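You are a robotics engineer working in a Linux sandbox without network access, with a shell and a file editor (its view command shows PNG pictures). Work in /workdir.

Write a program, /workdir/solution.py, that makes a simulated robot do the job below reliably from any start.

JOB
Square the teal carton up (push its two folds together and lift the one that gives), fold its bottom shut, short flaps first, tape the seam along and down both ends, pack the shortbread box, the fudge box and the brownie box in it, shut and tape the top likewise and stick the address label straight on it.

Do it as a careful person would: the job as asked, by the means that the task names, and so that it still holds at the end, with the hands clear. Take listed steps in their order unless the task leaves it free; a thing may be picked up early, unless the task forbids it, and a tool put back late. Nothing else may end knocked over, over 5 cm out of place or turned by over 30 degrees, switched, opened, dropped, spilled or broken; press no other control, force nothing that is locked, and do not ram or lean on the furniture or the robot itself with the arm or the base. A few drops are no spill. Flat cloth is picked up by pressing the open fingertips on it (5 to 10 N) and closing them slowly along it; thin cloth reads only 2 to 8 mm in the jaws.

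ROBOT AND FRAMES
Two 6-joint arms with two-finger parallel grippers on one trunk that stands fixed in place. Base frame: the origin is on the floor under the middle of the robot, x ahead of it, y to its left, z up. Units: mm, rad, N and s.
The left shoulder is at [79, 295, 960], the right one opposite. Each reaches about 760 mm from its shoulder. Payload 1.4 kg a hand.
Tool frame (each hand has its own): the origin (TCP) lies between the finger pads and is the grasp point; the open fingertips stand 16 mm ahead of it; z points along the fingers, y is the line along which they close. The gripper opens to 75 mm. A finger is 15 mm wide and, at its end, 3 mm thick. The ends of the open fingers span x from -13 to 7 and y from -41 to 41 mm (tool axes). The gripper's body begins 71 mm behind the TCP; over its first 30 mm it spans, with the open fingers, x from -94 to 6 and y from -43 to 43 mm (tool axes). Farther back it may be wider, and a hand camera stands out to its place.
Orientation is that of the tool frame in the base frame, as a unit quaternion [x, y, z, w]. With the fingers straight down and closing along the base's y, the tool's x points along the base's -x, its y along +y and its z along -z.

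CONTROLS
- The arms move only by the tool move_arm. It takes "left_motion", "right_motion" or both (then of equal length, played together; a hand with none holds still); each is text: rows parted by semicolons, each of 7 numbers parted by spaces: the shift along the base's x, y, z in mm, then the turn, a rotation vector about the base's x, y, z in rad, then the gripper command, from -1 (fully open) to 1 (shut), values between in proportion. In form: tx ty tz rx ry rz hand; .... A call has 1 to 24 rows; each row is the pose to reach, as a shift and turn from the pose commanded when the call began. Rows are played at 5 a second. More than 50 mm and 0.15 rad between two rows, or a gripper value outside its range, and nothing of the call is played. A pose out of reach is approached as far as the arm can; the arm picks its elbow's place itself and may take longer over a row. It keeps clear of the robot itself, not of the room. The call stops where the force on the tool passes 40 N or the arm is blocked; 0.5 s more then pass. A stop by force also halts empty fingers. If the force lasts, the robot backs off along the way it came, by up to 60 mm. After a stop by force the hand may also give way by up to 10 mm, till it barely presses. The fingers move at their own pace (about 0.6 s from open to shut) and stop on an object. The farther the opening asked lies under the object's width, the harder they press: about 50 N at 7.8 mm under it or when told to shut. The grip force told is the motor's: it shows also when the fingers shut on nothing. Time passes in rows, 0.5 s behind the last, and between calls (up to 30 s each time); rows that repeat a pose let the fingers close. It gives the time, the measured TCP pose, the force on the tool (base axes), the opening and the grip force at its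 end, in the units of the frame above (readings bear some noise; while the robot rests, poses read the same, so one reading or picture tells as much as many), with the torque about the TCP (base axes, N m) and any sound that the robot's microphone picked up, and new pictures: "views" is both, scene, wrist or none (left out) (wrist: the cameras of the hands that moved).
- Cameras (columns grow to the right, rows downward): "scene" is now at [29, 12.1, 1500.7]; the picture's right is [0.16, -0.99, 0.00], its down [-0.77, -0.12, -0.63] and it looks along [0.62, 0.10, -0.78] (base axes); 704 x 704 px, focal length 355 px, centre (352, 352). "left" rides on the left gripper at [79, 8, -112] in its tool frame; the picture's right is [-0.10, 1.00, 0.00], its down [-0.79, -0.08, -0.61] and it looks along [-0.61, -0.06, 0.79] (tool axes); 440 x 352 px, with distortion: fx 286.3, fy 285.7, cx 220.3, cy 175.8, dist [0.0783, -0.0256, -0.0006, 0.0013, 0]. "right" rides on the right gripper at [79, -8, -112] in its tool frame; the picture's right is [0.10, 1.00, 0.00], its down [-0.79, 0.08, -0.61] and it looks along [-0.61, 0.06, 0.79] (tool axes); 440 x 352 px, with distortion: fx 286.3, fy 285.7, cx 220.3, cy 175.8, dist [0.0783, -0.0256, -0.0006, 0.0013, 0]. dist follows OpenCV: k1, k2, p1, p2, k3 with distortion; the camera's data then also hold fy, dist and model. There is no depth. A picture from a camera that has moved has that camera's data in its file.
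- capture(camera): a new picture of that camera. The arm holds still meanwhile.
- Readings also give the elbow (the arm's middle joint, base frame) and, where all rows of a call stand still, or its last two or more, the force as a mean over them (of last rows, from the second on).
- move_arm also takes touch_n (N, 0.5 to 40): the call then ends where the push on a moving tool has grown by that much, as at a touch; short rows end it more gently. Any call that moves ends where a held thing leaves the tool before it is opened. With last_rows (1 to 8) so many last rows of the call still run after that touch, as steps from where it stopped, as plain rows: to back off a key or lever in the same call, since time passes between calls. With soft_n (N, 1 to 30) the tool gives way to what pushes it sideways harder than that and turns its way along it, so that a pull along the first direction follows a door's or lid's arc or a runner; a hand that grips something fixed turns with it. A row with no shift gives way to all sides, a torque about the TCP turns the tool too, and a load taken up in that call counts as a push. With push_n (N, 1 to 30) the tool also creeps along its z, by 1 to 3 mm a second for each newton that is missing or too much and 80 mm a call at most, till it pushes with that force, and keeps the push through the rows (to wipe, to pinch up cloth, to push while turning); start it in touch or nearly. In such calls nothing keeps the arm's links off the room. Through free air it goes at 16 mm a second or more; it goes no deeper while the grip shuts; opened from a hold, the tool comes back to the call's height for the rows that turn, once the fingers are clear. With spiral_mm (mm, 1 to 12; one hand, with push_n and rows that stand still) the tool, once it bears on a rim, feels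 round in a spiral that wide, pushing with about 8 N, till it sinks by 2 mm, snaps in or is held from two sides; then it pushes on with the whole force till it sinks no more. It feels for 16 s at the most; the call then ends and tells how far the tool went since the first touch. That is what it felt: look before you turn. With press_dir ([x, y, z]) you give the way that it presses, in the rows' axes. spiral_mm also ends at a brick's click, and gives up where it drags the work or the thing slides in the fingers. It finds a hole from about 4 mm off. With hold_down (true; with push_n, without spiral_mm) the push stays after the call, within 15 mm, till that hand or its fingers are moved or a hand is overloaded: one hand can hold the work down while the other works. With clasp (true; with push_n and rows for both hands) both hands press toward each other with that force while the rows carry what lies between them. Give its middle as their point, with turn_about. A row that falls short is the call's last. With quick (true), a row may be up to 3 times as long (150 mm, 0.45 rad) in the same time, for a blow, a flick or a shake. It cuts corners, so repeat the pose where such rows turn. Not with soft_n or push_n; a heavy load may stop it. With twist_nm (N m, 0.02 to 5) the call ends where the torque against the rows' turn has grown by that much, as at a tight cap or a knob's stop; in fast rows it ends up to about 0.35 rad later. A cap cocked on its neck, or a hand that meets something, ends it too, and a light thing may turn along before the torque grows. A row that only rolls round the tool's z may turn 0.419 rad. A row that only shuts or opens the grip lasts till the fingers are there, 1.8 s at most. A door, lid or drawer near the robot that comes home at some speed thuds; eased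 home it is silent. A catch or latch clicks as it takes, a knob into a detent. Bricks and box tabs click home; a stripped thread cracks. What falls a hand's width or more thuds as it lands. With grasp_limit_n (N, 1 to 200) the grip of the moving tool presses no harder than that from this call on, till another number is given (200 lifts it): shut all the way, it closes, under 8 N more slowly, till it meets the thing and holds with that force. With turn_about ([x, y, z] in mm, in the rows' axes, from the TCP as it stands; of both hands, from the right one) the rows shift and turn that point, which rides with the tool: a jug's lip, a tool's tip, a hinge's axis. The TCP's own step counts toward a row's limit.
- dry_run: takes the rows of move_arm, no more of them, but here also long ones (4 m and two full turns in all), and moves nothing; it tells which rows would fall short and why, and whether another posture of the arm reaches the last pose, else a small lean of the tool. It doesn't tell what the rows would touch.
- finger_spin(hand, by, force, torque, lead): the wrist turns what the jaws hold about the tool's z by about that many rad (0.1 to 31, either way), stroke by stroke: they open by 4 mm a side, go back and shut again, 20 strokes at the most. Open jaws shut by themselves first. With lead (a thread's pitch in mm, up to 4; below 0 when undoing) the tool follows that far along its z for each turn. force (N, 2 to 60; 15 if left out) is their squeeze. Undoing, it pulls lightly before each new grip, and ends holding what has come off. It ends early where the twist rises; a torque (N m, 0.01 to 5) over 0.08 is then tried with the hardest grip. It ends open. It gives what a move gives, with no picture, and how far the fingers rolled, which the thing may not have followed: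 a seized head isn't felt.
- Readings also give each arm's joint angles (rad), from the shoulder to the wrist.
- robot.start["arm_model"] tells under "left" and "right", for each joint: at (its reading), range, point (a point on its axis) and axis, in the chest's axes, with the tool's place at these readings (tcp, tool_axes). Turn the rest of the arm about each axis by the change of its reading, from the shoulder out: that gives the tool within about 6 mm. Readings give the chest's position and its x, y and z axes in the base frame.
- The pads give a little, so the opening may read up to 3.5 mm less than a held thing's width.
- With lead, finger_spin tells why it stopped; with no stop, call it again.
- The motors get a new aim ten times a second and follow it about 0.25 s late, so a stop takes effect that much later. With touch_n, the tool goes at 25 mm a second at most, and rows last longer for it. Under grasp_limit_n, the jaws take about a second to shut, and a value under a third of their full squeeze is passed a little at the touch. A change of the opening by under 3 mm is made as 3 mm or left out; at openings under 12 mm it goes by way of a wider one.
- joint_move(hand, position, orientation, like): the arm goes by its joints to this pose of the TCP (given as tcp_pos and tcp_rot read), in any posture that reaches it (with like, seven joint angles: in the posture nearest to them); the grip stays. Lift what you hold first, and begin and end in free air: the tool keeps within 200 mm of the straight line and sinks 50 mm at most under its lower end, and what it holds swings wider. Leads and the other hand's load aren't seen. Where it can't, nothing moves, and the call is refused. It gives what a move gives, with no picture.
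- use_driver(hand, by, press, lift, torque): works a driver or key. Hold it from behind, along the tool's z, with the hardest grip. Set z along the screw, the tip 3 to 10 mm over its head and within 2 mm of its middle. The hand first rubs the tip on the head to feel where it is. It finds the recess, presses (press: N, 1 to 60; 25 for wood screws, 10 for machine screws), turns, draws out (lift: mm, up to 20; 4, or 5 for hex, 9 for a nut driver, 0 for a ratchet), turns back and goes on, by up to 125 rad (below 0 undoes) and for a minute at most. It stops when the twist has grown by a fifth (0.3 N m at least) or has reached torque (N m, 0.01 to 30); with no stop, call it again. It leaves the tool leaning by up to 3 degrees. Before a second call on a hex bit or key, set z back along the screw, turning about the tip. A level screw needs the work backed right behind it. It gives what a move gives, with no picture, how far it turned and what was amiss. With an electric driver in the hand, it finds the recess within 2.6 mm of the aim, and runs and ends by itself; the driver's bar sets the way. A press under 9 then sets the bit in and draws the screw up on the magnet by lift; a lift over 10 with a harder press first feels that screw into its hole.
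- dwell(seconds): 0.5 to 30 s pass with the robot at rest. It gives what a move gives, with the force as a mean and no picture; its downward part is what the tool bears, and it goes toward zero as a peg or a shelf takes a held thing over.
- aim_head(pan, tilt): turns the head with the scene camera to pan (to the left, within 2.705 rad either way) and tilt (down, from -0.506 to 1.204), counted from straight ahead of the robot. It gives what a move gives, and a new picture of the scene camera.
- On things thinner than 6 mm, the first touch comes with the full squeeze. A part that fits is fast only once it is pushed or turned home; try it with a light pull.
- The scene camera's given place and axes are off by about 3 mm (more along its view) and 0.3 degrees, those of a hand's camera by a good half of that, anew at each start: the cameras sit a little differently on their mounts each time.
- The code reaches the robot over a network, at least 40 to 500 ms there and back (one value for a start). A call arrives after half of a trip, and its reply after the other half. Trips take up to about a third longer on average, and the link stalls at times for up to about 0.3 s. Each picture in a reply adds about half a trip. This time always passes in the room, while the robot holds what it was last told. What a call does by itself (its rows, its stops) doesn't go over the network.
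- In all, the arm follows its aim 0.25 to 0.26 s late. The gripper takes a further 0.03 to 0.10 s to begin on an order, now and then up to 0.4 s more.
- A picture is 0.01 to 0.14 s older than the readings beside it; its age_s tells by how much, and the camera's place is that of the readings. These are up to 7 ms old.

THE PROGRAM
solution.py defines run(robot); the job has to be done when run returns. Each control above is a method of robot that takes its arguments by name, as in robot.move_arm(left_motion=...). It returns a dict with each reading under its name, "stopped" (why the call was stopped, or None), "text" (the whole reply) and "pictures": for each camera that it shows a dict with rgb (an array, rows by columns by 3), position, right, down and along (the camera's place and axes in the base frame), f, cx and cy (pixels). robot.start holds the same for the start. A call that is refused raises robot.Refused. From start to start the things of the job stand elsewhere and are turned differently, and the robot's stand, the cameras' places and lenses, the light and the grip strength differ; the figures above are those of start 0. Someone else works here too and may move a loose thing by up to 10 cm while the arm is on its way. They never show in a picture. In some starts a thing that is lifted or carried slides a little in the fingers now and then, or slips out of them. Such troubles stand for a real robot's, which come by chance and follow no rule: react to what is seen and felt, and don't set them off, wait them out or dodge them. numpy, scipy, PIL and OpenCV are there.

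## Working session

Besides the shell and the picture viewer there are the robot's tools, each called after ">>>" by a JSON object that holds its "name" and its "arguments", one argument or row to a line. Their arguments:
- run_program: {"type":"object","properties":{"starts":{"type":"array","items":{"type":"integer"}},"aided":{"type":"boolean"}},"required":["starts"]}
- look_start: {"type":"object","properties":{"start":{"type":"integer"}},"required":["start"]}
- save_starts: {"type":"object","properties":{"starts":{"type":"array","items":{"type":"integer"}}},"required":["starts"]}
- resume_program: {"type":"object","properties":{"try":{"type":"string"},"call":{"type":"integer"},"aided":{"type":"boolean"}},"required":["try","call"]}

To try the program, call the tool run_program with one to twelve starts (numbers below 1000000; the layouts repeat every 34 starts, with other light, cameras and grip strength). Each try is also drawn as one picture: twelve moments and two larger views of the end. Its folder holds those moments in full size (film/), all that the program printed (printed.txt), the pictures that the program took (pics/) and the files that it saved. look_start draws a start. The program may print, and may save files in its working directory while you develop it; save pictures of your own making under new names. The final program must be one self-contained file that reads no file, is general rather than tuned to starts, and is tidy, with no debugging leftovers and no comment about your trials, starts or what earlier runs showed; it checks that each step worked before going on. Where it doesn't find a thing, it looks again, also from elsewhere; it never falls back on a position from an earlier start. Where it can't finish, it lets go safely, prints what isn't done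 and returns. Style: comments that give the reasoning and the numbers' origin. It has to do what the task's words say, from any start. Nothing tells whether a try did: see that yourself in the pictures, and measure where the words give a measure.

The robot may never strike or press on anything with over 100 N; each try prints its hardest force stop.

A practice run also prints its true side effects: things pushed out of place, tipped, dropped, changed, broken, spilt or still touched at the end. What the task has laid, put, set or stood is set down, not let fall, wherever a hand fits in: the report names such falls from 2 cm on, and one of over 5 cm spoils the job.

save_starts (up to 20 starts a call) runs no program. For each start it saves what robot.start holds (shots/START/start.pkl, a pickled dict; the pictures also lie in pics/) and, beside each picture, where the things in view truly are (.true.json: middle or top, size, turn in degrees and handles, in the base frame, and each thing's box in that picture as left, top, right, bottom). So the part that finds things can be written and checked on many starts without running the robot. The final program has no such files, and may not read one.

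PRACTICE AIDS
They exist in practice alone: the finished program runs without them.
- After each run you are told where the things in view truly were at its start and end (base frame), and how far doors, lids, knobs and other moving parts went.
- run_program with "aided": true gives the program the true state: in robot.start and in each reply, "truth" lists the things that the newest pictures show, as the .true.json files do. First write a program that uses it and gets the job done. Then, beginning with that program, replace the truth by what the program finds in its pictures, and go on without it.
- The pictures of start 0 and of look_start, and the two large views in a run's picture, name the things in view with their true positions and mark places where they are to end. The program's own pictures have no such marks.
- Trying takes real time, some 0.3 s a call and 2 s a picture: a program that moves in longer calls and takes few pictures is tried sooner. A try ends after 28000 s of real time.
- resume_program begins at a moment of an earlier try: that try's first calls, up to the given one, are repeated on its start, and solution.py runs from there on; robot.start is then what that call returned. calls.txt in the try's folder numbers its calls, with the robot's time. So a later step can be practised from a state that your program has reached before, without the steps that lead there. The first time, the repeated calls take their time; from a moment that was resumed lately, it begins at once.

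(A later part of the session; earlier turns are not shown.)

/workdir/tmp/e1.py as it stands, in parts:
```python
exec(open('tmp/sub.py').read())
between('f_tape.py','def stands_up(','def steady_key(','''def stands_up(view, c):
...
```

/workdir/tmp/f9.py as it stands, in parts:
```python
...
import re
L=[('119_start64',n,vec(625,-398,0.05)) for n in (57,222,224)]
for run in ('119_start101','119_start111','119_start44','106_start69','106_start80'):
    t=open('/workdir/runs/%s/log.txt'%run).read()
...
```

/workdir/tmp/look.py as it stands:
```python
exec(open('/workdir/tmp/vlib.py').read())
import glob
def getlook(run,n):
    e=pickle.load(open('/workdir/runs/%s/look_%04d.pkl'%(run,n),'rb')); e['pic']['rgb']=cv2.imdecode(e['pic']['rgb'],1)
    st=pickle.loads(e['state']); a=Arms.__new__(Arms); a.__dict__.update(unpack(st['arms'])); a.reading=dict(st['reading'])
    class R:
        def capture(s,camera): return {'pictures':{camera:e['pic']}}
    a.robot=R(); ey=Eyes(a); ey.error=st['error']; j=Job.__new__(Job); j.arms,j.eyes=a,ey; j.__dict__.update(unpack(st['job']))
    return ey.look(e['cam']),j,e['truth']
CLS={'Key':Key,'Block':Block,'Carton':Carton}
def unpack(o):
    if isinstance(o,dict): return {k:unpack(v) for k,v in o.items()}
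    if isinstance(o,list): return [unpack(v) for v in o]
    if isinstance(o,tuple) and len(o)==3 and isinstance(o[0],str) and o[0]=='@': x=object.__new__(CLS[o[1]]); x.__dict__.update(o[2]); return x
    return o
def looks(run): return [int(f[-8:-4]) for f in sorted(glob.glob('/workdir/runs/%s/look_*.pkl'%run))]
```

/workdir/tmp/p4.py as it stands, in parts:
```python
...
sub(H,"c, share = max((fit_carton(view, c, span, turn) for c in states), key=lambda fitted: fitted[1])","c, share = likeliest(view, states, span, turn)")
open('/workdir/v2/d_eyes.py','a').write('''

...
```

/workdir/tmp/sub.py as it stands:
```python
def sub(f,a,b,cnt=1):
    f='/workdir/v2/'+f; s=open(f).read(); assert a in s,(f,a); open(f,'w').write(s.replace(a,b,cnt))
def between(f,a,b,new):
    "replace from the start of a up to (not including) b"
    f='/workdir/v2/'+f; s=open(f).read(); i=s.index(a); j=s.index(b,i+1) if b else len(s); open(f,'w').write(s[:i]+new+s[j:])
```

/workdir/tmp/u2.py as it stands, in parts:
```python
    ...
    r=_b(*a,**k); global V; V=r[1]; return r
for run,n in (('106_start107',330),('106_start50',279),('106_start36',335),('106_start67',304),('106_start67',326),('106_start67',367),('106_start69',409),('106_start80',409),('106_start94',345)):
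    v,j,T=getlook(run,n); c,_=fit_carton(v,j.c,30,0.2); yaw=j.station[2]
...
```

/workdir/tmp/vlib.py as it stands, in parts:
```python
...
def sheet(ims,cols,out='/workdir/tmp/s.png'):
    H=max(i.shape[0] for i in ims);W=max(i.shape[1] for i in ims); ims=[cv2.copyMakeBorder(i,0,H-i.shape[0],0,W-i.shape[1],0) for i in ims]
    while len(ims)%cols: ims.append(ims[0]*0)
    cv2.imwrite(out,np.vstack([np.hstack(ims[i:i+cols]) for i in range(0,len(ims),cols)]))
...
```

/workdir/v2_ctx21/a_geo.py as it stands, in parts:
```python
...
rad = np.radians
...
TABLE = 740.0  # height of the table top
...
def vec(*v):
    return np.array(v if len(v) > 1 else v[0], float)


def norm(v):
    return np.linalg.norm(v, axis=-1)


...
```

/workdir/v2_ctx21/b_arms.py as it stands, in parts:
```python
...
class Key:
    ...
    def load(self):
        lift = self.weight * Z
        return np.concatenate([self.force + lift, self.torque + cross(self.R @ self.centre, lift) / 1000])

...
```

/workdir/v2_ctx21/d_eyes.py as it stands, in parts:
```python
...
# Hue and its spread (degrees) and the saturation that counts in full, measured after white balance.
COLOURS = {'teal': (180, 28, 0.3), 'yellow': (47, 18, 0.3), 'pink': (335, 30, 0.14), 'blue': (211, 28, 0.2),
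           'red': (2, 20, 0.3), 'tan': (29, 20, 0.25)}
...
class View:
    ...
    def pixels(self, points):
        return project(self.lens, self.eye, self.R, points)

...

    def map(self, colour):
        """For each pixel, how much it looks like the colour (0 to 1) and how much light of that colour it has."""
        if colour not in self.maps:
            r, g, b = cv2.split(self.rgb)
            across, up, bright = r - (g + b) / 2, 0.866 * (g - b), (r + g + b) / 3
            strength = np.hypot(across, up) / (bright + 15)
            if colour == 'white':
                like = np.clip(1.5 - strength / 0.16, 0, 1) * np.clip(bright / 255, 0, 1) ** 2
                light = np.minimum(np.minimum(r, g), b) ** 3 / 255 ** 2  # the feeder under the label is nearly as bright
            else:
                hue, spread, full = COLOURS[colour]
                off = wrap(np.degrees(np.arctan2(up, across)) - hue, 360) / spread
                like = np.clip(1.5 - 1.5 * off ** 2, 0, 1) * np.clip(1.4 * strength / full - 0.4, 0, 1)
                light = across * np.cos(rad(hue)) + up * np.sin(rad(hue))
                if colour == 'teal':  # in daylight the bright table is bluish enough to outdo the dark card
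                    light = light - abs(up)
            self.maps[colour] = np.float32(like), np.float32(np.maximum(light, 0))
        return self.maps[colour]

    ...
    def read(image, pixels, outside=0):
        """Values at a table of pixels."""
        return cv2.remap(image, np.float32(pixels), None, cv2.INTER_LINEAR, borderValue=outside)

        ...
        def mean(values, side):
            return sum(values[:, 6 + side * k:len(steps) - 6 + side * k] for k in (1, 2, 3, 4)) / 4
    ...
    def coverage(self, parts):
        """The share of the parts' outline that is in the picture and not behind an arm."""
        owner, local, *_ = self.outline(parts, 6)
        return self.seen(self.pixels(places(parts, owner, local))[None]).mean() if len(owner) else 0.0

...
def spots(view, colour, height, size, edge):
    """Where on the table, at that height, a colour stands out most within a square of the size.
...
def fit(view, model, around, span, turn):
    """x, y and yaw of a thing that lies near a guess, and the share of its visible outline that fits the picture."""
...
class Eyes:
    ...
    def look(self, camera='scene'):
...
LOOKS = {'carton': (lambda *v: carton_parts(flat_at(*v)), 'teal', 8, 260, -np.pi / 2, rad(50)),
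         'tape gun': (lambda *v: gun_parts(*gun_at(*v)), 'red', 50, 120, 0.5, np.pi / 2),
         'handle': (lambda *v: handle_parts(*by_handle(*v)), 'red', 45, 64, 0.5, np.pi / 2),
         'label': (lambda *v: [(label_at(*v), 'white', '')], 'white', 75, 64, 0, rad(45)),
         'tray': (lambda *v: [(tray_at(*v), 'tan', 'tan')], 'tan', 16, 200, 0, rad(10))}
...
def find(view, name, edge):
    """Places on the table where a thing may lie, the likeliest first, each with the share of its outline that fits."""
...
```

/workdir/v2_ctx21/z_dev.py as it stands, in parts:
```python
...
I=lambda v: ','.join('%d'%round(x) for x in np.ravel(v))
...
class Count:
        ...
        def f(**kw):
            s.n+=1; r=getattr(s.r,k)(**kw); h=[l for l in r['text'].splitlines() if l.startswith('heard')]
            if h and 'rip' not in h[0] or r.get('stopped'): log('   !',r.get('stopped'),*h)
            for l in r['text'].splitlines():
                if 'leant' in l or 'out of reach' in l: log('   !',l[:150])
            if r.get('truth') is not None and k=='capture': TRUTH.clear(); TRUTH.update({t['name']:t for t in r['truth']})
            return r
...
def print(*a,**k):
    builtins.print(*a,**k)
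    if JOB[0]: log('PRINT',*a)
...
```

View /workdir/tmp/s.png

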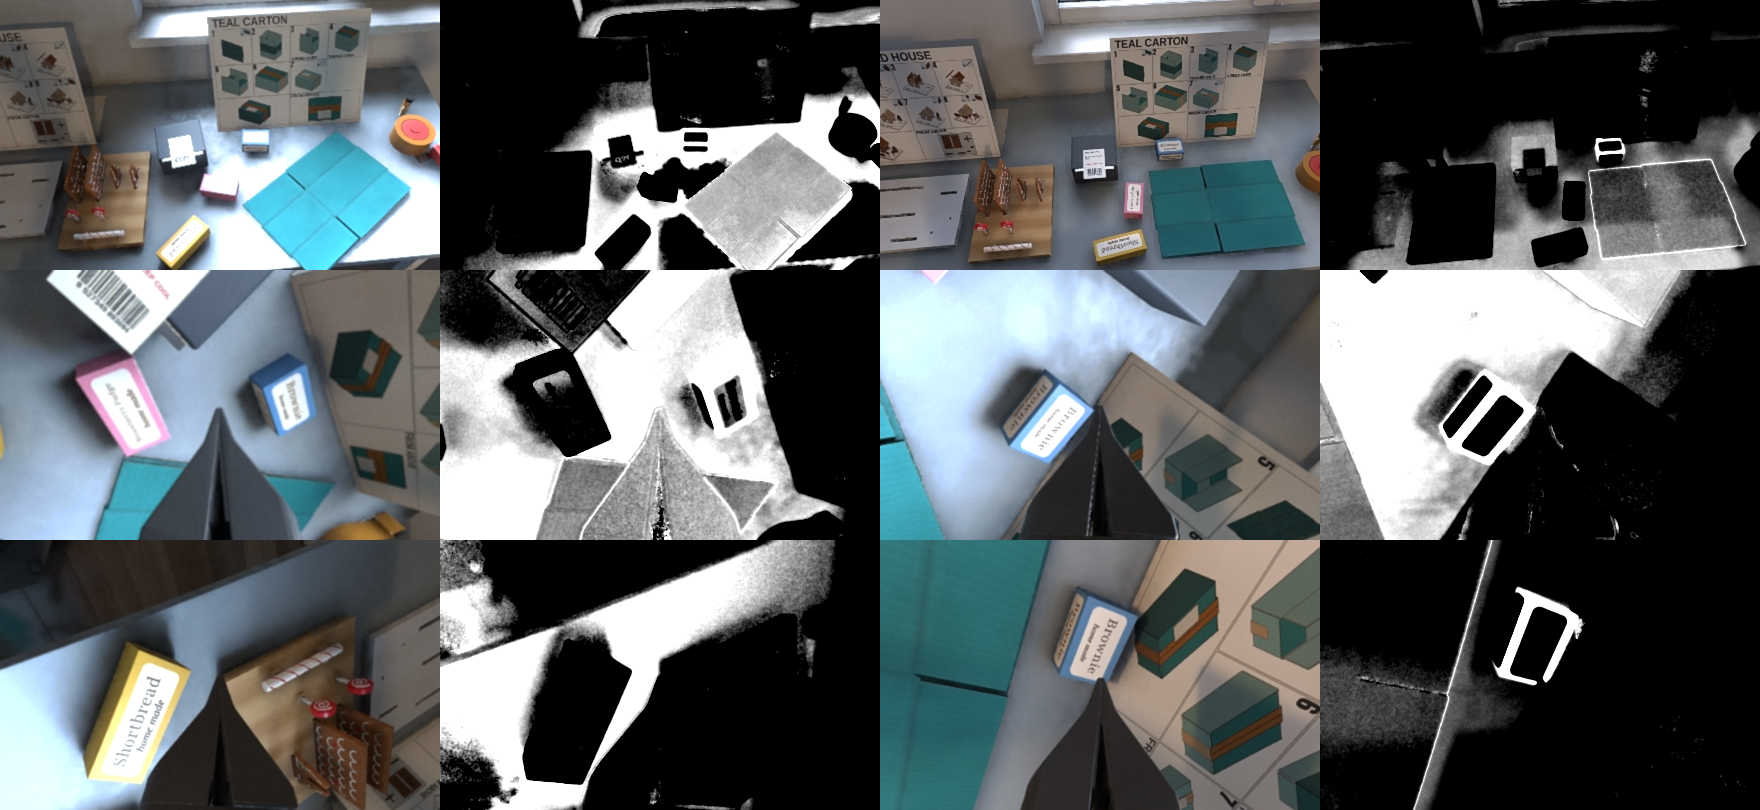

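```bash
cd /workdir; export OMP_NUM_THREADS=1; cat > tmp/blue.py <<'E'
import sys
exec(open('/workdir/tmp/look.py').read())
runs=sorted(r[5:] for p in ('106','119','123') for r in glob.glob('runs/%s_start*'%p))[int(sys.argv[1])::2]
tot=[]
for run in runs:
    out=[]; ns=nw=0
    for n in looks(run):
        e=pickle.load(open('/workdir/runs/%s/look_%04d.pkl'%(run,n),'rb')); T=e['truth']
        if 'brownie box' not in T or n<30 or T['brownie box']['centre'][2]>760: continue
        if e['cam']=='scene' and ns>=1 or e['cam']!='scene' and nw>=5: continue
        v,job,T=getlook(run,n); t=T['brownie box']; p=vec(*t['centre'][:2],rad(t['yaw'])); m=LOOKS['brownie box'][0]
        if job.c.turns or v.coverage(m(*p))<0.7: continue
        if e['cam']=='scene':
            ns+=1; f=find(v,'brownie box',job.edge); r=[i for i,(q,s) in enumerate(f) if norm((q-p)[:2])<25]
            out.append('S%d:%s/%s'%(n,r[0] if r else 'X',I([100*s for q,s in f[:2]]))); tot.append(('S',bool(r) and r[0]==0))
        else:
            if norm(v.pixels(vec(t['centre']))-(220,120))>130: continue
            nw+=1; q,s=fit(v,m,p+(-6,0,0),30,0.5); ok=norm((q-p)[:2])<20
            out.append('%d%s'%(100*s,'' if ok else '!')); tot.append(('W',s*ok))
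    print(run[9:],*out,flush=True)
print('scene',np.mean([b for a,b in tot if a=='S']),'wrist',np.mean([b for a,b in tot if a=='W']),np.mean([b<0.7 for a,b in tot if a=='W']))
E
(timeout 280 python3 tmp/blue.py 0 > tmp/b0.txt & timeout 280 python3 tmp/blue.py 1 > tmp/b1.txt; wait)
python3 - <<'E'
exec(open('tmp/sub.py').read())
sub('d_eyes.py','''                like = np.clip(1.5 - 1.5 * off ** 2, 0, 1) * np.clip(1.4 * strength / full - 0.4, 0, 1)
                light = across * np.cos(rad(hue)) + up * np.sin(rad(hue))
''','''                tint = self.daylight(strength * (abs(off) < 1)) if colour == 'blue' else 0
                like = np.clip(1.5 - 1.5 * off ** 2, 0, 1) * np.clip(1.4 * (strength - tint) / full - 0.4, 0, 1)
                light = across * np.cos(rad(hue)) + up * np.sin(rad(hue)) - tint * (bright + 15)
''')
sub('d_eyes.py','''    def map(self, colour):''','''    def daylight(self, blue):
        """How blue the window makes the table nearby: only pale patches wider than a box's face count."""
        width = int(45 * self.lens[0] / (self.eye[2] - TABLE))
        pale = cv2.blur(np.float32(blue * (blue < 0.4)), (5, 5))
        return cv2.blur(cv2.dilate(cv2.erode(pale, np.ones((width,) * 2)), np.ones((6 * width,) * 2)), (2 * width,) * 2)

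    def map(self, colour):''')
E
(timeout 280 python3 tmp/blue.py 0 > tmp/c0.txt & timeout 280 python3 tmp/blue.py 1 > tmp/c1.txt; wait); paste <(cat tmp/b0.txt tmp/b1.txt) <(cat tmp/c0.txt tmp/c1.txt) | column -t -s$'\t'
```

```text
bash: column: command not found
```

```bash
cd /workdir; paste <(cat tmp/b0.txt tmp/b1.txt) <(cat tmp/c0.txt tmp/c1.txt) | awk -F'\t' '{printf "%-52s %s\n",$1,$2}'
```

```text
107 S35:0/46 95 75 97 87 66                          107 S35:0/39 91 75 97 87 63
50 87 S34:0/71 72 72 100                             50 87 S34:0/67,44 72 72 100
67 S33:0/62 100 77 100 100 76                        67 S33:0/67,46 100 77 100 100 76
71 87 S35:X/36,35 62 100 68 76                       71 83 S35:0/65,45 70 100 68 68
80 S35:X/58,50 97 89 97 100 100!                     80 S35:X/44,28 79 71 78 79 78!
101 S33:0/67,38 100 71 97 100                        101 S33:0/56,33 100 70 97 100
111 S32:0/60,30 77 77 100                            111 S32:0/67,30 71 77 100
141 S35:X/50,43 86 100 87                            141 S35:0/56,28 84 97 86
44 S30:X/56,45 65 68 100 100 97                      44 S30:X/69,67 80 88 97 100 97
62 63 S34:0/56,22 71 66 100                          62 58 S34:0/44,33 69 66 100
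84 69 S35:X/57,43 64! 93 83 73                       84 72 S35:2/44,43 60! 96 72 73
173 66 S35:X/35,32 66 66 58 100                      173 66 S35:X/50,44 66 66 58 100
175 S35:0/72,28 100 58! 67 70 69                     175 S35:0/72,33 93 58! 64 70 69
180 79 S35:X/36,33 94 100 100 100                    180 86 S35:0/78,39 96 100 100 100
186 95 S34:X/37,27 54 100 100                        186 88 S34:0/65,50 66 100 100
192 69 S33:X/64,52 70 59                             192 63 S33:X/50,50 72 63
195 S31:0/50 83 88 62 71 100                         195 S31:1/43,29 79 88 73 71 100
scene 0.47058823529411764 wrist 0.8050255670526852 0.28 scene 0.6470588235294118 wrist 0.7958769389194625 0.24
36 89 S34:X/44,28 86! 100 82 58!                     36 84 S34:0/50,28 84! 100 89 58!
57 S35:0/72 93 80 69 70 86                           57 S35:0/67,25 67 78 69 68 86
69 S32:0/100 100 79 97 100 93                        69 S32:0/89,22 100 75 93 100 87
77 61 S33:0/72 76 97 72 82                           77 61 S33:0/56,38 61 97 72 75
94 S34:X/50,45 100 90 71 67 100                      94 S34:X/45,33 100 65 60 61 100
105 87 S35:X/42,36 59 100 72 68                      105 83 S35:1/50,46 70 100 72 59
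114 S35:X/50,30 61 52 71 91 55                       114 S35:0/61,50 69 73 71 73 73
42 S30:X/33,30 75 97 90 72 100                       42 S30:X/50,40 79 80 80 72 74
47 91 S35:0/67 70 100 89                             47 87 S35:0/61,39 70 100 89
64 S34:0/50,22 71 92 66 100 69                       64 S34:X/43 70 80 66 100 60
91 S35:0/72,31 100 82 85 68 68                       91 S35:0/61,38 91 73 83 68 70
174 S33:0/67,35 100 66 87 58 88                      174 S33:X/64,50 100 64 87 58 65
179 66 S33:0/72 94 84 87                             179 61 S33:0/56,38 74 84 87
183 87 S35:0/56 73 100 100 100                       183 73 S35:0/56,55 71 100 85 100
187 71 S34:0/67 100 68                               187 71 S34:X/50 100 56
193 S35:0/67 93 43 62! 80 69                         193 S35:0/67,30 83 43 62! 78 69
198 66 S33:X/33,25 90 68 73 56                       198 83 S33:0/28 65 54 71 59
scene 0.6470588235294118 wrist 0.7843579522510777 0.2962962962962963 scene 0.6470588235294118 wrist 0.7476307694991926 0.32098765432098764
```

```bash
cd /workdir; export OMP_NUM_THREADS=1; cat > tmp/b2.py <<'E'
exec(open('/workdir/tmp/look.py').read())
ims=[]
for run,n in [('106_start80',35),('119_start44',30),('123_start173',35),('123_start192',33),('106_start94',34),('119_start42',30),('119_start64',34),('123_start174',33),('123_start187',34)]:
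    try: v,job,T=getlook(run,n)
    except: v,job,T=getlook(run.replace('119','106'),n)
    c=T['brownie box']['centre']; px=np.int32(v.pixels(vec(c)-(6,0,0)))
    print(run,n,I(c[:2]),[I(s) for s in spots(v,'blue',25,80,job.edge)],[(I(p*(1,1,57)),int(100*s)) for p,s in find(v,'brownie box',job.edge)])
    L=v.map('blue')[0]; rgb=np.uint8(np.clip(v.rgb,0,255))[...,::-1]
    r,g,b=cv2.split(v.rgb); across, up, bright = r - (g + b) / 2, 0.866 * (g - b), (r + g + b) / 3
    st=np.hypot(across, up) / (bright + 15); hue=np.degrees(np.arctan2(up,across))%360
    S=np.clip(st*400,0,255)*(abs(hue-211)<28)
    cut=lambda a:a[px[1]-40:px[1]+130,px[0]-130:px[0]+70]
    ims.append(np.hstack([cut(rgb)]+[cv2.cvtColor(np.uint8(cut(a)),cv2.COLOR_GRAY2BGR) for a in (255*L,S)]))
    w=(slice(px[1]-12,px[1]+12),slice(px[0]-20,px[0]+20)); m=(abs(hue[w]-215)<35); k=np.argsort(-(st[w]*m).ravel())[:60]
    print('    box hue',I(np.percentile(hue[w].ravel()[k],[10,50,90])),'strength',I(100*np.percentile(st[w].ravel()[k],[10,50,90])))
sheet(ims,3)
E
python3 tmp/b2.py
```

```text
106_start80 35 703,-229 ['428,-436', '380,-128', '368,-268', '572,-116'] [('415,-435,-3', 44), ('393,-291,90', 27), ('369,-129,-31', 25), ('562,-139,-21', 25)]
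    box hue 210,212,215 strength 28,29,38
119_start44 30 470,0 ['364,-352', '532,-396', '588,-128', '428,-96'] [('596,-134,72', 69), ('441,-83,-16', 66), ('364,-353,74', 44), ('534,-396,77', 44)]
    box hue 213,214,215 strength 47,49,56
123_start173 35 560,-170 ['278,-136', '278,-396', '278,-256', '454,-284'] [('272,-139,-89', 50), ('273,-404,89', 44), ('283,-283,0', 40), ('456,-293,86', 27)]
    box hue 213,214,216 strength 35,37,46
123_start192 33 599,-75 ['388,-80', '408,-400', '552,-300', '320,-292'] [('393,-402,-53', 50), ('334,-320,-52', 50), ('380,-79,36', 45), ('548,-305,33', 44)]
    box hue 209,210,212 strength 35,36,37
106_start94 34 602,-61 ['330,-368', '286,-212', '626,-452', '438,-248'] [('436,-233,79', 45), ('262,-193,79', 33), ('614,-462,28', 27)]
    box hue 208,212,216 strength 24,26,32
119_start42 30 710,-120 ['720,-120', '424,-308', '612,-292', '424,-84'] [('737,-129,-89', 50), ('436,-86,2', 40), ('426,-323,87', 25), ('606,-285,-83', 22)]
    box hue 207,212,213 strength 34,37,42
119_start64 34 702,16 ['712,24', '720,-496', '424,-396', '676,-208'] [('734,22,93', 42)]
    box hue 202,207,211 strength 18,21,27
123_start174 33 599,20 ['290,-248', '266,-88', '354,-252', '262,32'] [('275,36,1', 64), ('279,-245,92', 50), ('271,-84,89', 40)]
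    box hue 210,213,215 strength 24,26,32
123_start187 34 596,-51 ['606,-56', '362,-348', '370,-484'] [('620,-59,88', 50)]
    box hue 205,208,211 strength 23,24,26
```

View /workdir/tmp/s.png

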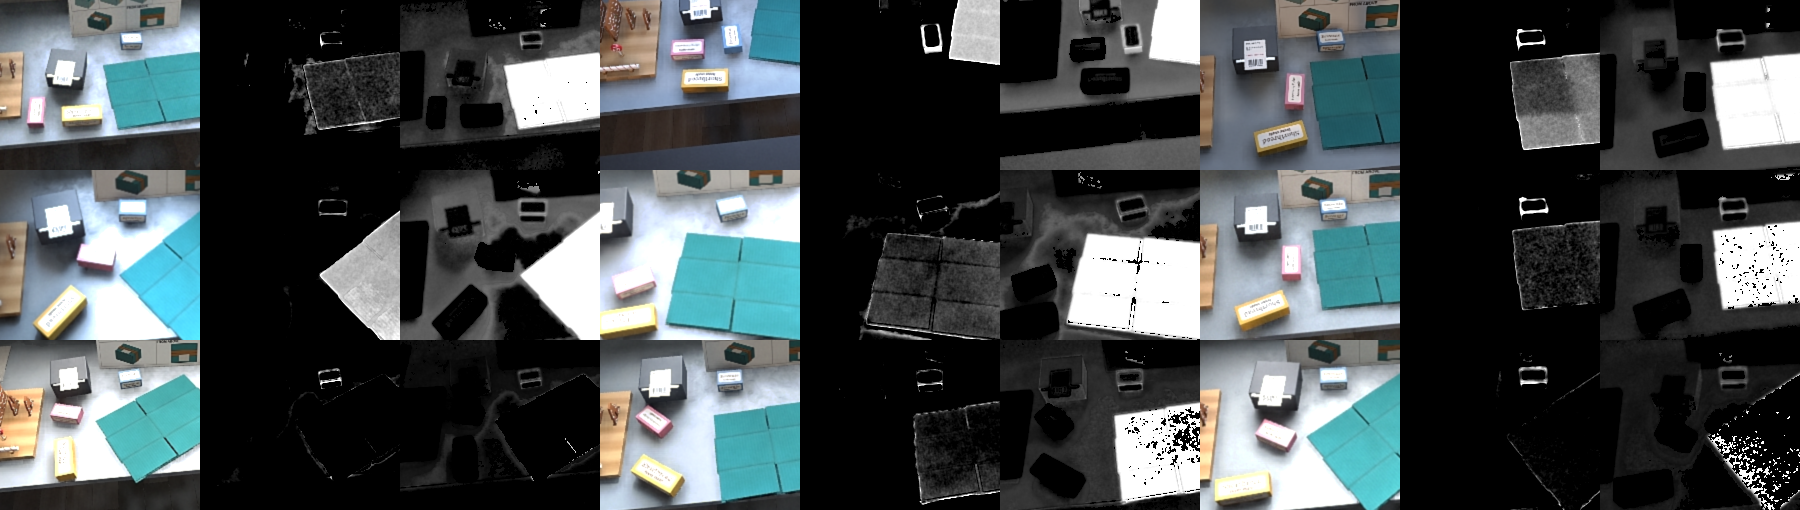

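```bash
cd /workdir; export OMP_NUM_THREADS=1; python3 - <<'E'
exec(open('tmp/sub.py').read())
sub('d_eyes.py',"'blue': (211, 28, 0.2)","'blue': (213, 18, 0.17)")
sub('d_eyes.py',"self.daylight(strength * (abs(off) < 1))","self.daylight(strength * (abs(off) < 1.5))")
E
sed -i 's/norm((q-p)\[:2\])<25\]/norm((q-p)[:2])<38]/' tmp/blue.py
(timeout 280 python3 tmp/blue.py 0 > tmp/c0.txt & timeout 280 python3 tmp/blue.py 1 > tmp/c1.txt; wait);paste <(cat tmp/b0.txt tmp/b1.txt) <(cat tmp/c0.txt tmp/c1.txt) | awk -F'\t' '{printf "%-52s %s\n",$1,$2}'
```

```text
107 S35:0/46 95 75 97 87 66                          107 S35:0/33 97 75 100 87 63
50 87 S34:0/71 72 72 100                             50 79 S34:0/71,42 76 72 100
67 S33:0/62 100 77 100 100 76                        67 S33:0/67,33 100 78 100 100 76
71 87 S35:X/36,35 62 100 68 76                       71 83 S35:0/70,42 71 100 75 76
80 S35:X/58,50 97 89 97 100 100!                     80 S35:0/36 79 73 82 79 84!
101 S33:0/67,38 100 71 97 100                        101 S33:0/61,28 100 71 97 100
111 S32:0/60,30 77 77 100                            111 S32:0/60 74 87 100
141 S35:X/50,43 86 100 87                            141 S35:0/56,33 81 100 87
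44 S30:X/56,45 65 68 100 100 97                      44 S30:0/94,50 80 90 100 100 97
62 63 S34:0/56,22 71 66 100                          62 58 S34:0/44 71 68 100
84 69 S35:X/57,43 64! 93 83 73                       84 69 S35:0/64,42 68 86 72 73
173 66 S35:X/35,32 66 66 58 100                      173 66 S35:0/61,42 66 66 58 100
175 S35:0/72,28 100 58! 67 70 69                     175 S35:0/72,39 95 52! 67 70 69
180 79 S35:X/36,33 94 100 100 100                    180 87 S35:0/78 96 100 100 100
186 95 S34:X/37,27 54 100 100                        186 95 S34:0/65,54 66 100 100
192 69 S33:X/64,52 70 59                             192 66 S33:0/39,28 72 63
195 S31:0/50 83 88 62 71 100                         195 S31:0/42,33 79 88 69 71 100
scene 0.47058823529411764 wrist 0.8050255670526852 0.28 scene 1.0 wrist 0.8117424801663607 0.22666666666666666
36 89 S34:X/44,28 86! 100 82 58!                     36 89 S34:0/56 91! 100 89 58!
57 S35:0/72 93 80 69 70 86                           57 S35:0/67,31 69 78 69 68 86
69 S32:0/100 100 79 97 100 93                        69 S32:0/89,33 100 75 93 100 91
77 61 S33:0/72 76 97 72 82                           77 63 S33:0/56 71 97 81 75
94 S34:X/50,45 100 90 71 67 100                      94 S34:X/ 100 65 63 61 100
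105 87 S35:X/42,36 59 100 72 68                      105 87 S35:0/46 62 100 72 65
114 S35:X/50,30 61 52 71 91 55                       114 S35:0/67,33 73 73 71 76 75
42 S30:X/33,30 75 97 90 72 100                       42 S30:0/67,28 79 84 80 72 80
47 91 S35:0/67 70 100 89                             47 83 S35:0/72,50 70 100 80
64 S34:0/50,22 71 92 66 100 69                       64 S34:0/50 70 75 69 100 65
91 S35:0/72,31 100 82 85 68 68                       91 S35:0/62,42 95 82 85 68 70
174 S33:0/67,35 100 66 87 58 88                      174 S33:0/38 100 64 87 52 70
179 66 S33:0/72 94 84 87                             179 66 S33:0/72,33 85 84 85
183 87 S35:0/56 73 100 100 100                       183 91 S35:0/61,42 71 100 93 100
187 71 S34:0/67 100 68                               187 73 S34:0/61,33 100 56
193 S35:0/67 93 43 62! 80 69                         193 S35:0/67,46 83 40! 62! 80 69
198 66 S33:X/33,25 90 68 73 56                       198 83 S33:0/44 66 54 71 67
scene 0.6470588235294118 wrist 0.7843579522510777 0.2962962962962963 scene 0.9411764705882353 wrist 0.7567689453425971 0.2962962962962963
```

```bash
cd /workdir; sed -n 288,312p v2/h_job.py; cat v2/g_pack.py; W=120 tmp/lg.sh 123_start198 255 366 'carton [0-9]\|  fit' | grep -v 'roll -\?[0-9]*,\(18\|60\|70\)' | head -64; grep -h -A1 'SHUT_LONG' runs/123_start*/log.txt | grep carton | awk '{printf "%s ",$4}'
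```

```text
    def draw_nearer(self, name):
        """A box beyond the jaws' reach is raked toward the robot."""
        hand, v, _ = plan_rake(box_at(name, *self.places[name]), self.things(name))
        self.reach(**{hand: rake_keys(box_at(name, *self.places[name]), *v)[0]})
        self.look_again(hand, name)
        self.arms.move(6, **{hand: rake_keys(box_at(name, *self.places[name]), *v)[1:]})
        self.places[name] -= 40 * X
        self.locate(name)

    def grab(self, hand, name, grip_of):
        """Take a box with 15 N, which doesn't dent it, and lift it just clear of the others."""
        self.reach(**{hand: grip_of(box_at(name, *self.places[name])).but(50 * Z)})
        self.look_again(hand, name)
        grip = grip_of(box_at(name, *self.places[name]))
        self.arms.move(10, **{hand: [grip.but(40 * Z), grip]})
        self.arms.move(options=dict(grasp_limit_n=15), **{hand: [grip.but(width=0)] * 7})
        self.hold(hand, BOXES[name][1], name, askew=6)  # while it rubs on the table, it may not turn square into the jaws
        self.carried[hand] = [name, grip.but(width=0, weight=1.0)]
        self.arms.move(12, **{hand: grip.but(40 * Z, width=0, weight=1.0)})
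        self.hold(hand, BOXES[name][1], name)

    def relay(self, name, keep_clear):
        """Put a box out of the way, if possible where the right hand can take it for packing."""
        blocks, standing = self.blocks(name), Carton(0, 0, self.station[2], 3, np.pi / 2).moved_to(self.station)
        plan = plan_relay(box_at(name, *self.places[name]), name, blocks, self.things(name) + standing.blocks(), self.corner, keep_clear)


# ----------------------------------------------------------------- packing

SLOTS = {'shortbread box': (28, 39, rad(14)), 'fudge box': (47, -24, 0), 'brownie box': (52, -24, 0)}
GRIP_DEPTH = 14.0  # fingertips under a box's top: any deeper and the wrist would come between the flaps


def box_key(box, way, along, pitch, width=0.0, depth=None):
    """The jaws across a box, so far from its middle; way says toward which end the camera points."""
    ahead, up = way * box.R[:, 0], box.R[:, 2]
    R = axes(ahead * np.sin(pitch) - up * np.cos(pitch), x=ahead)
    return Key(box.middle + along * ahead + (box.size[2] / 2 - (depth or box.size[2] - 13)) * up, R, width)


def box_held(box, key):
    """Balls that cover a box in the hand."""
    points = [box.at(x, y, 0) for x in np.linspace(-1, 1, 4) * (box.size[0] / 2 - 12) for y in (-12, 12)]
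    return np.column_stack([(points - key.p) @ key.R, np.full(8, box.size[2] / 2)])


def slot(c, name, end):
    """A box's place in the carton. All lie flat, since the short flaps are bent down to 38 mm over the floor.

    The fingers thicken by 16 degrees, so the first box is leant to get it near the far wall.
    """
    along, across, lean = SLOTS[name]
    length, size = c.R[:, 0], vec(BOXES[name])
    middle = c.middle + end * along * length + across * cross(Z, length)
    middle[2] = TABLE + 2 * CARD + size[2] / 2 + 25 * lean + 1
    return Block(middle, spin(2, c.yaw) @ spin(0, lean), size)


def pack_keys(c, name, end, out, pitch):
    """Down between the flaps, the fingertips so far out from the carton's middle toward the camera's side."""
    place, length, width = slot(c, name, end), c.R[:, 0], cross(Z, c.R[:, 0])
    key = pack_grip(place, name, end, out, pitch, 0)
    lengthwise, across = [((c.middle - place.middle) @ a) * a for a in (length, width)]
    entry = from_vector(rad(16) * length) @ spin(2, c.yaw) @ place.R.T @ key.R  # the wrist can't point straight down so high
    return [key.but(178 * Z + 0.4 * lengthwise + 0.7 * across, R=entry), key.but(120 * Z + 0.1 * lengthwise + 0.6 * across),
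            key.but(85 * Z + 0.5 * across), key.but(50 * Z), key]


def pack_grip(box, name, way, out, pitch, width=75.0):
    return box_key(box, way, out - SLOTS[name][0], pitch, width, GRIP_DEPTH)


def plan_pack(c, box, name, ends, things):
    def margins(way, v):
        grip = pack_grip(box, name, way[0], *v)
        return np.r_[rate({'right': [grip, grip.but(45 * Z)]}, things + c.blocks()),
                     rate({'right': pack_keys(c, name, way[1], *v)[::2]}, things), 40 - abs(v[0] - 40)]
    return best_of(margins, [((take, end), [40, 0.27], [36, 0.22], [50, 0.36]) for take in (1, -1) for end in ends], 25)


def pick_key(box, way, along, pitch, skew, lean):
    """A far box is taken askew; it turns into the jaws as they shut."""
    key = box_key(box, way, along, pitch, 75)
    return key.but(R=spin(2, skew) @ from_vector(lean * box.R[:, 0]) @ key.R)


def plan_pick(hand, box, things):
    """The best grip on a box, as nearly square as reach allows."""
    def margins(way, v):
        grip = pick_key(box, way, *v)
        room = rate({hand: [grip, grip.but(50 * Z)]}, things, spare=60) - (7, 0, 0, 0)  # a second look may put the box farther off
        return np.r_[room, 45 - 15 * abs(v[1]), 45 - 2 * abs(v[0] - 12 * v[1])]
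    for skew, lean in ((0, 0), (0.2, 0), (0.38, 0.08)):
        choices = [(way, [12 * pitch, pitch, s, t], [-18, -0.87, -skew, -lean], [18, 0.7, skew, lean])
                   for way in (1, -1) for pitch in (-0.8, -0.3, 0.3, 0.7) for s in {-skew, skew} for t in {-lean, lean}]
        plan = best_of(margins, choices, 40, 2)
        if plan[2].min() > 15:
            break
    return plan


def rake_keys(box, turn, dip):
    """The fingertips reach just over a box's far edge; their slanting backs then wedge it along."""
    ahead = box.R[:, 1] * np.sign(box.R[0, 1])
    z = heading(azimuth(ahead) + turn, dip)
    R = axes(z, y=cross(Z, z))
    edge = box.middle + box.size[1] / 2 * ahead + box.size[2] / 2 * Z - 7 * R[:, 0]
    way = (-20, 45, 0), (8, 8, 0), (7, -8, 1), (-10, -12, 1.5), (-45, -12, 1.5), (-30, 5, 0), (-30, 45, 0)
    return [Key(edge + x * ahead + z * Z, R, max(0, 30 - 60 * abs(turn)), force * R[:, 0]) for x, z, force in way]


def plan_rake(box, things):
    def margins(hand, v):
        return np.r_[rate({hand: rake_keys(box, *v)[:5:2]}, things, spare=25) + (0, 15, 0, 0), 30 * v[1], 30 - 30 * abs(v[0])]
    return best_of(margins, [(hand, [-0.3 * SIDE[hand], 0.6], [-0.6, 0.5], [0.6, 1.2]) for hand in HANDS], 60)


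def room_at(hand, keys, blocks):
    """For each of many keys, the least margin of the open hand there and 45 mm higher."""
    margins = []
    for up in (0, 45):
        q, room = inverse(hand, vec([k.p for k in keys]) + up * Z, vec([k.R for k in keys]))
        balls = arm_balls(hand, q, np.full(len(q), 75.0))
        margins += [100 * room] + [(b.distance(balls) - RADII).min(1) for b in blocks + BODY]
    return np.min(margins, 0)


def plan_spot(box, name, hand, grip, now, later, corner, keep_clear):
    """Where to put a box down among the blocks that are there now; if possible where it can later be taken for packing."""
    spots = [Block((x, y, box.middle[2]), spin(2, yaw), box.size) for x in np.arange(corner[0] + 30, 660, 20)
             for y in np.arange(corner[1] + 40, 330, 20) for yaw in rad(np.arange(0, 360, 20))]
    outline = vec([[spot.at(x, y, 0) for x in np.linspace(-0.5, 0.5, 4) * box.size[0] for y in (-26, 26)] for spot in spots])
    room = np.min([b.distance(outline).min(1) - 8 for b in now + keep_clear] + [(outline[..., :2] - corner).min((1, 2)) + 10], 0)
    spots, room = [s for s, r in zip(spots, room) if r > 0], room[room > 0]
    put = np.minimum(room + 4, room_at(hand, [box_key(spot, *grip) for spot in spots], now))
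    take = np.maximum(*[room_at('right', [pack_grip(spot, name, way, 40, 0.25) for spot in spots], later) for way in (1, -1)])
    worth = np.minimum(put, 25) + 5 * np.minimum(put - 8, 0) + np.clip(take, -30, 25) + 0.02 * np.minimum(room, 80)
    return spots[worth.argmax()], worth.max()


def plan_relay(box, name, now, *where):
    """Hand, grip and new place for a box; None if neither hand gets hold of it."""
    plans = []
    for hand in HANDS:
        way, v, margin = plan_pick(hand, box, now)
        if margin.min() > 0:
            spot, worth = plan_spot(box, name, hand, (way, *v[:2]), now, *where)
            plans.append((worth + 2 * min(margin.min(), 20), hand, way, v, spot))
    return max(plans, key=lambda plan: plan[0], default=None)
255 ===== 4 tape the bottom 749.3
255 TAKE_GUN
257 again right tape gun 550,-512,36 true 551,-516,769,36
259   hold tape gun 21.8
262   hold tape gun 21.8
262 SHUT_LONG
268   stands 0.00
268   seam tip -15,14,-6 34.4 33.5
268 RUN_TAPE
269   roll -135,-50,85 -136,-3,-50
270   roll -126,-50,85 -129,-2,-49
271   roll -120,-50,85 -125,0,-48
272   roll -125,-25,85 -125,3,-31
273   roll -125,-2,85 -117,0,1  rip
274   roll -126,-2,85 -124,0,0
277   roll -109,12,86 -108,6,6  rip
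278   roll -109,12,86 -106,4,4
279   roll -75,12,95 -79,-1,7
280   roll -45,12,105 -46,0,9
281    plan_steady 64,76,161,27,34,65,13,208,110,116,22,21
284    ! None heard: snap
284   roll 0,12,118 -1,-1,10  snap
285   roll 40,12,132 39,-2,11
286   roll 75,12,146 76,0,12
287   roll 91,12,146 91,1,11
288   roll 93,14,146 93,-1,17
289   roll 119,14,146 123,-2,15
290   roll 119,-10,146 122,-3,-10
291   roll 115,-10,146 111,3,-9
292   roll 110,-10,146 109,0,-9
293   roll 110,-30,146 109,-1,-27
294   roll 110,-48,146 110,-1,-45
295   roll 110,-48,138 109,-2,-48
296   roll 120,-50,146 122,1,-52
297   roll 160,-50,146 160,1,-51
301 LET_GO
302 PUT_BACK right
308 strip good False
310 taped False 67,100 100,100 100,100
310 TAKE_GUN
312 again right tape gun 561,-517,34 true 563,-520,769,34
314   hold tape gun 21.8
317   hold tape gun 22.0
317 SHUT_LONG
323   stands 0.00
323   seam tip -30,30,-16 34.0 33.5
323 RUN_TAPE
324   roll -135,-50,85 -137,-1,-49
325   roll -126,-50,85 -129,-2,-49
326   roll -120,-50,85 -125,-2,-49  rip
327   roll -124,-25,85 -126,1,-29
328   roll -124,-2,85 -126,1,-6
329   roll -125,-2,85 -131,1,-4
332   roll -108,12,86 -106,0,13  snap, rip
333   roll -108,12,86 -108,0,11
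334   roll -75,12,95 -80,1,13  rip
335   roll -45,12,105 -44,0,15  rip
336    plan_steady 65,76,163,26,33,64,14,208,110,116,25,22
339   roll 0,12,118 3,1,16  rip, rip
340   roll 40,12,132 40,-1,15  rip, rip
341   roll 75,12,146 75,2,15  rip, rip
342   roll 92,12,146 104,1,-4
343   roll 94,17,146 100,0,12
344   roll 120,17,146 121,0,14
0.86 0.89 0.93 0.89 0.84 0.88 0.90 0.86 0.88 0.88 0.97 0.69 0.71 0.69 0.77 0.60 0.93 0.96 0.94 0.95 0.92 0.86 0.89 0.62 0.88 
```

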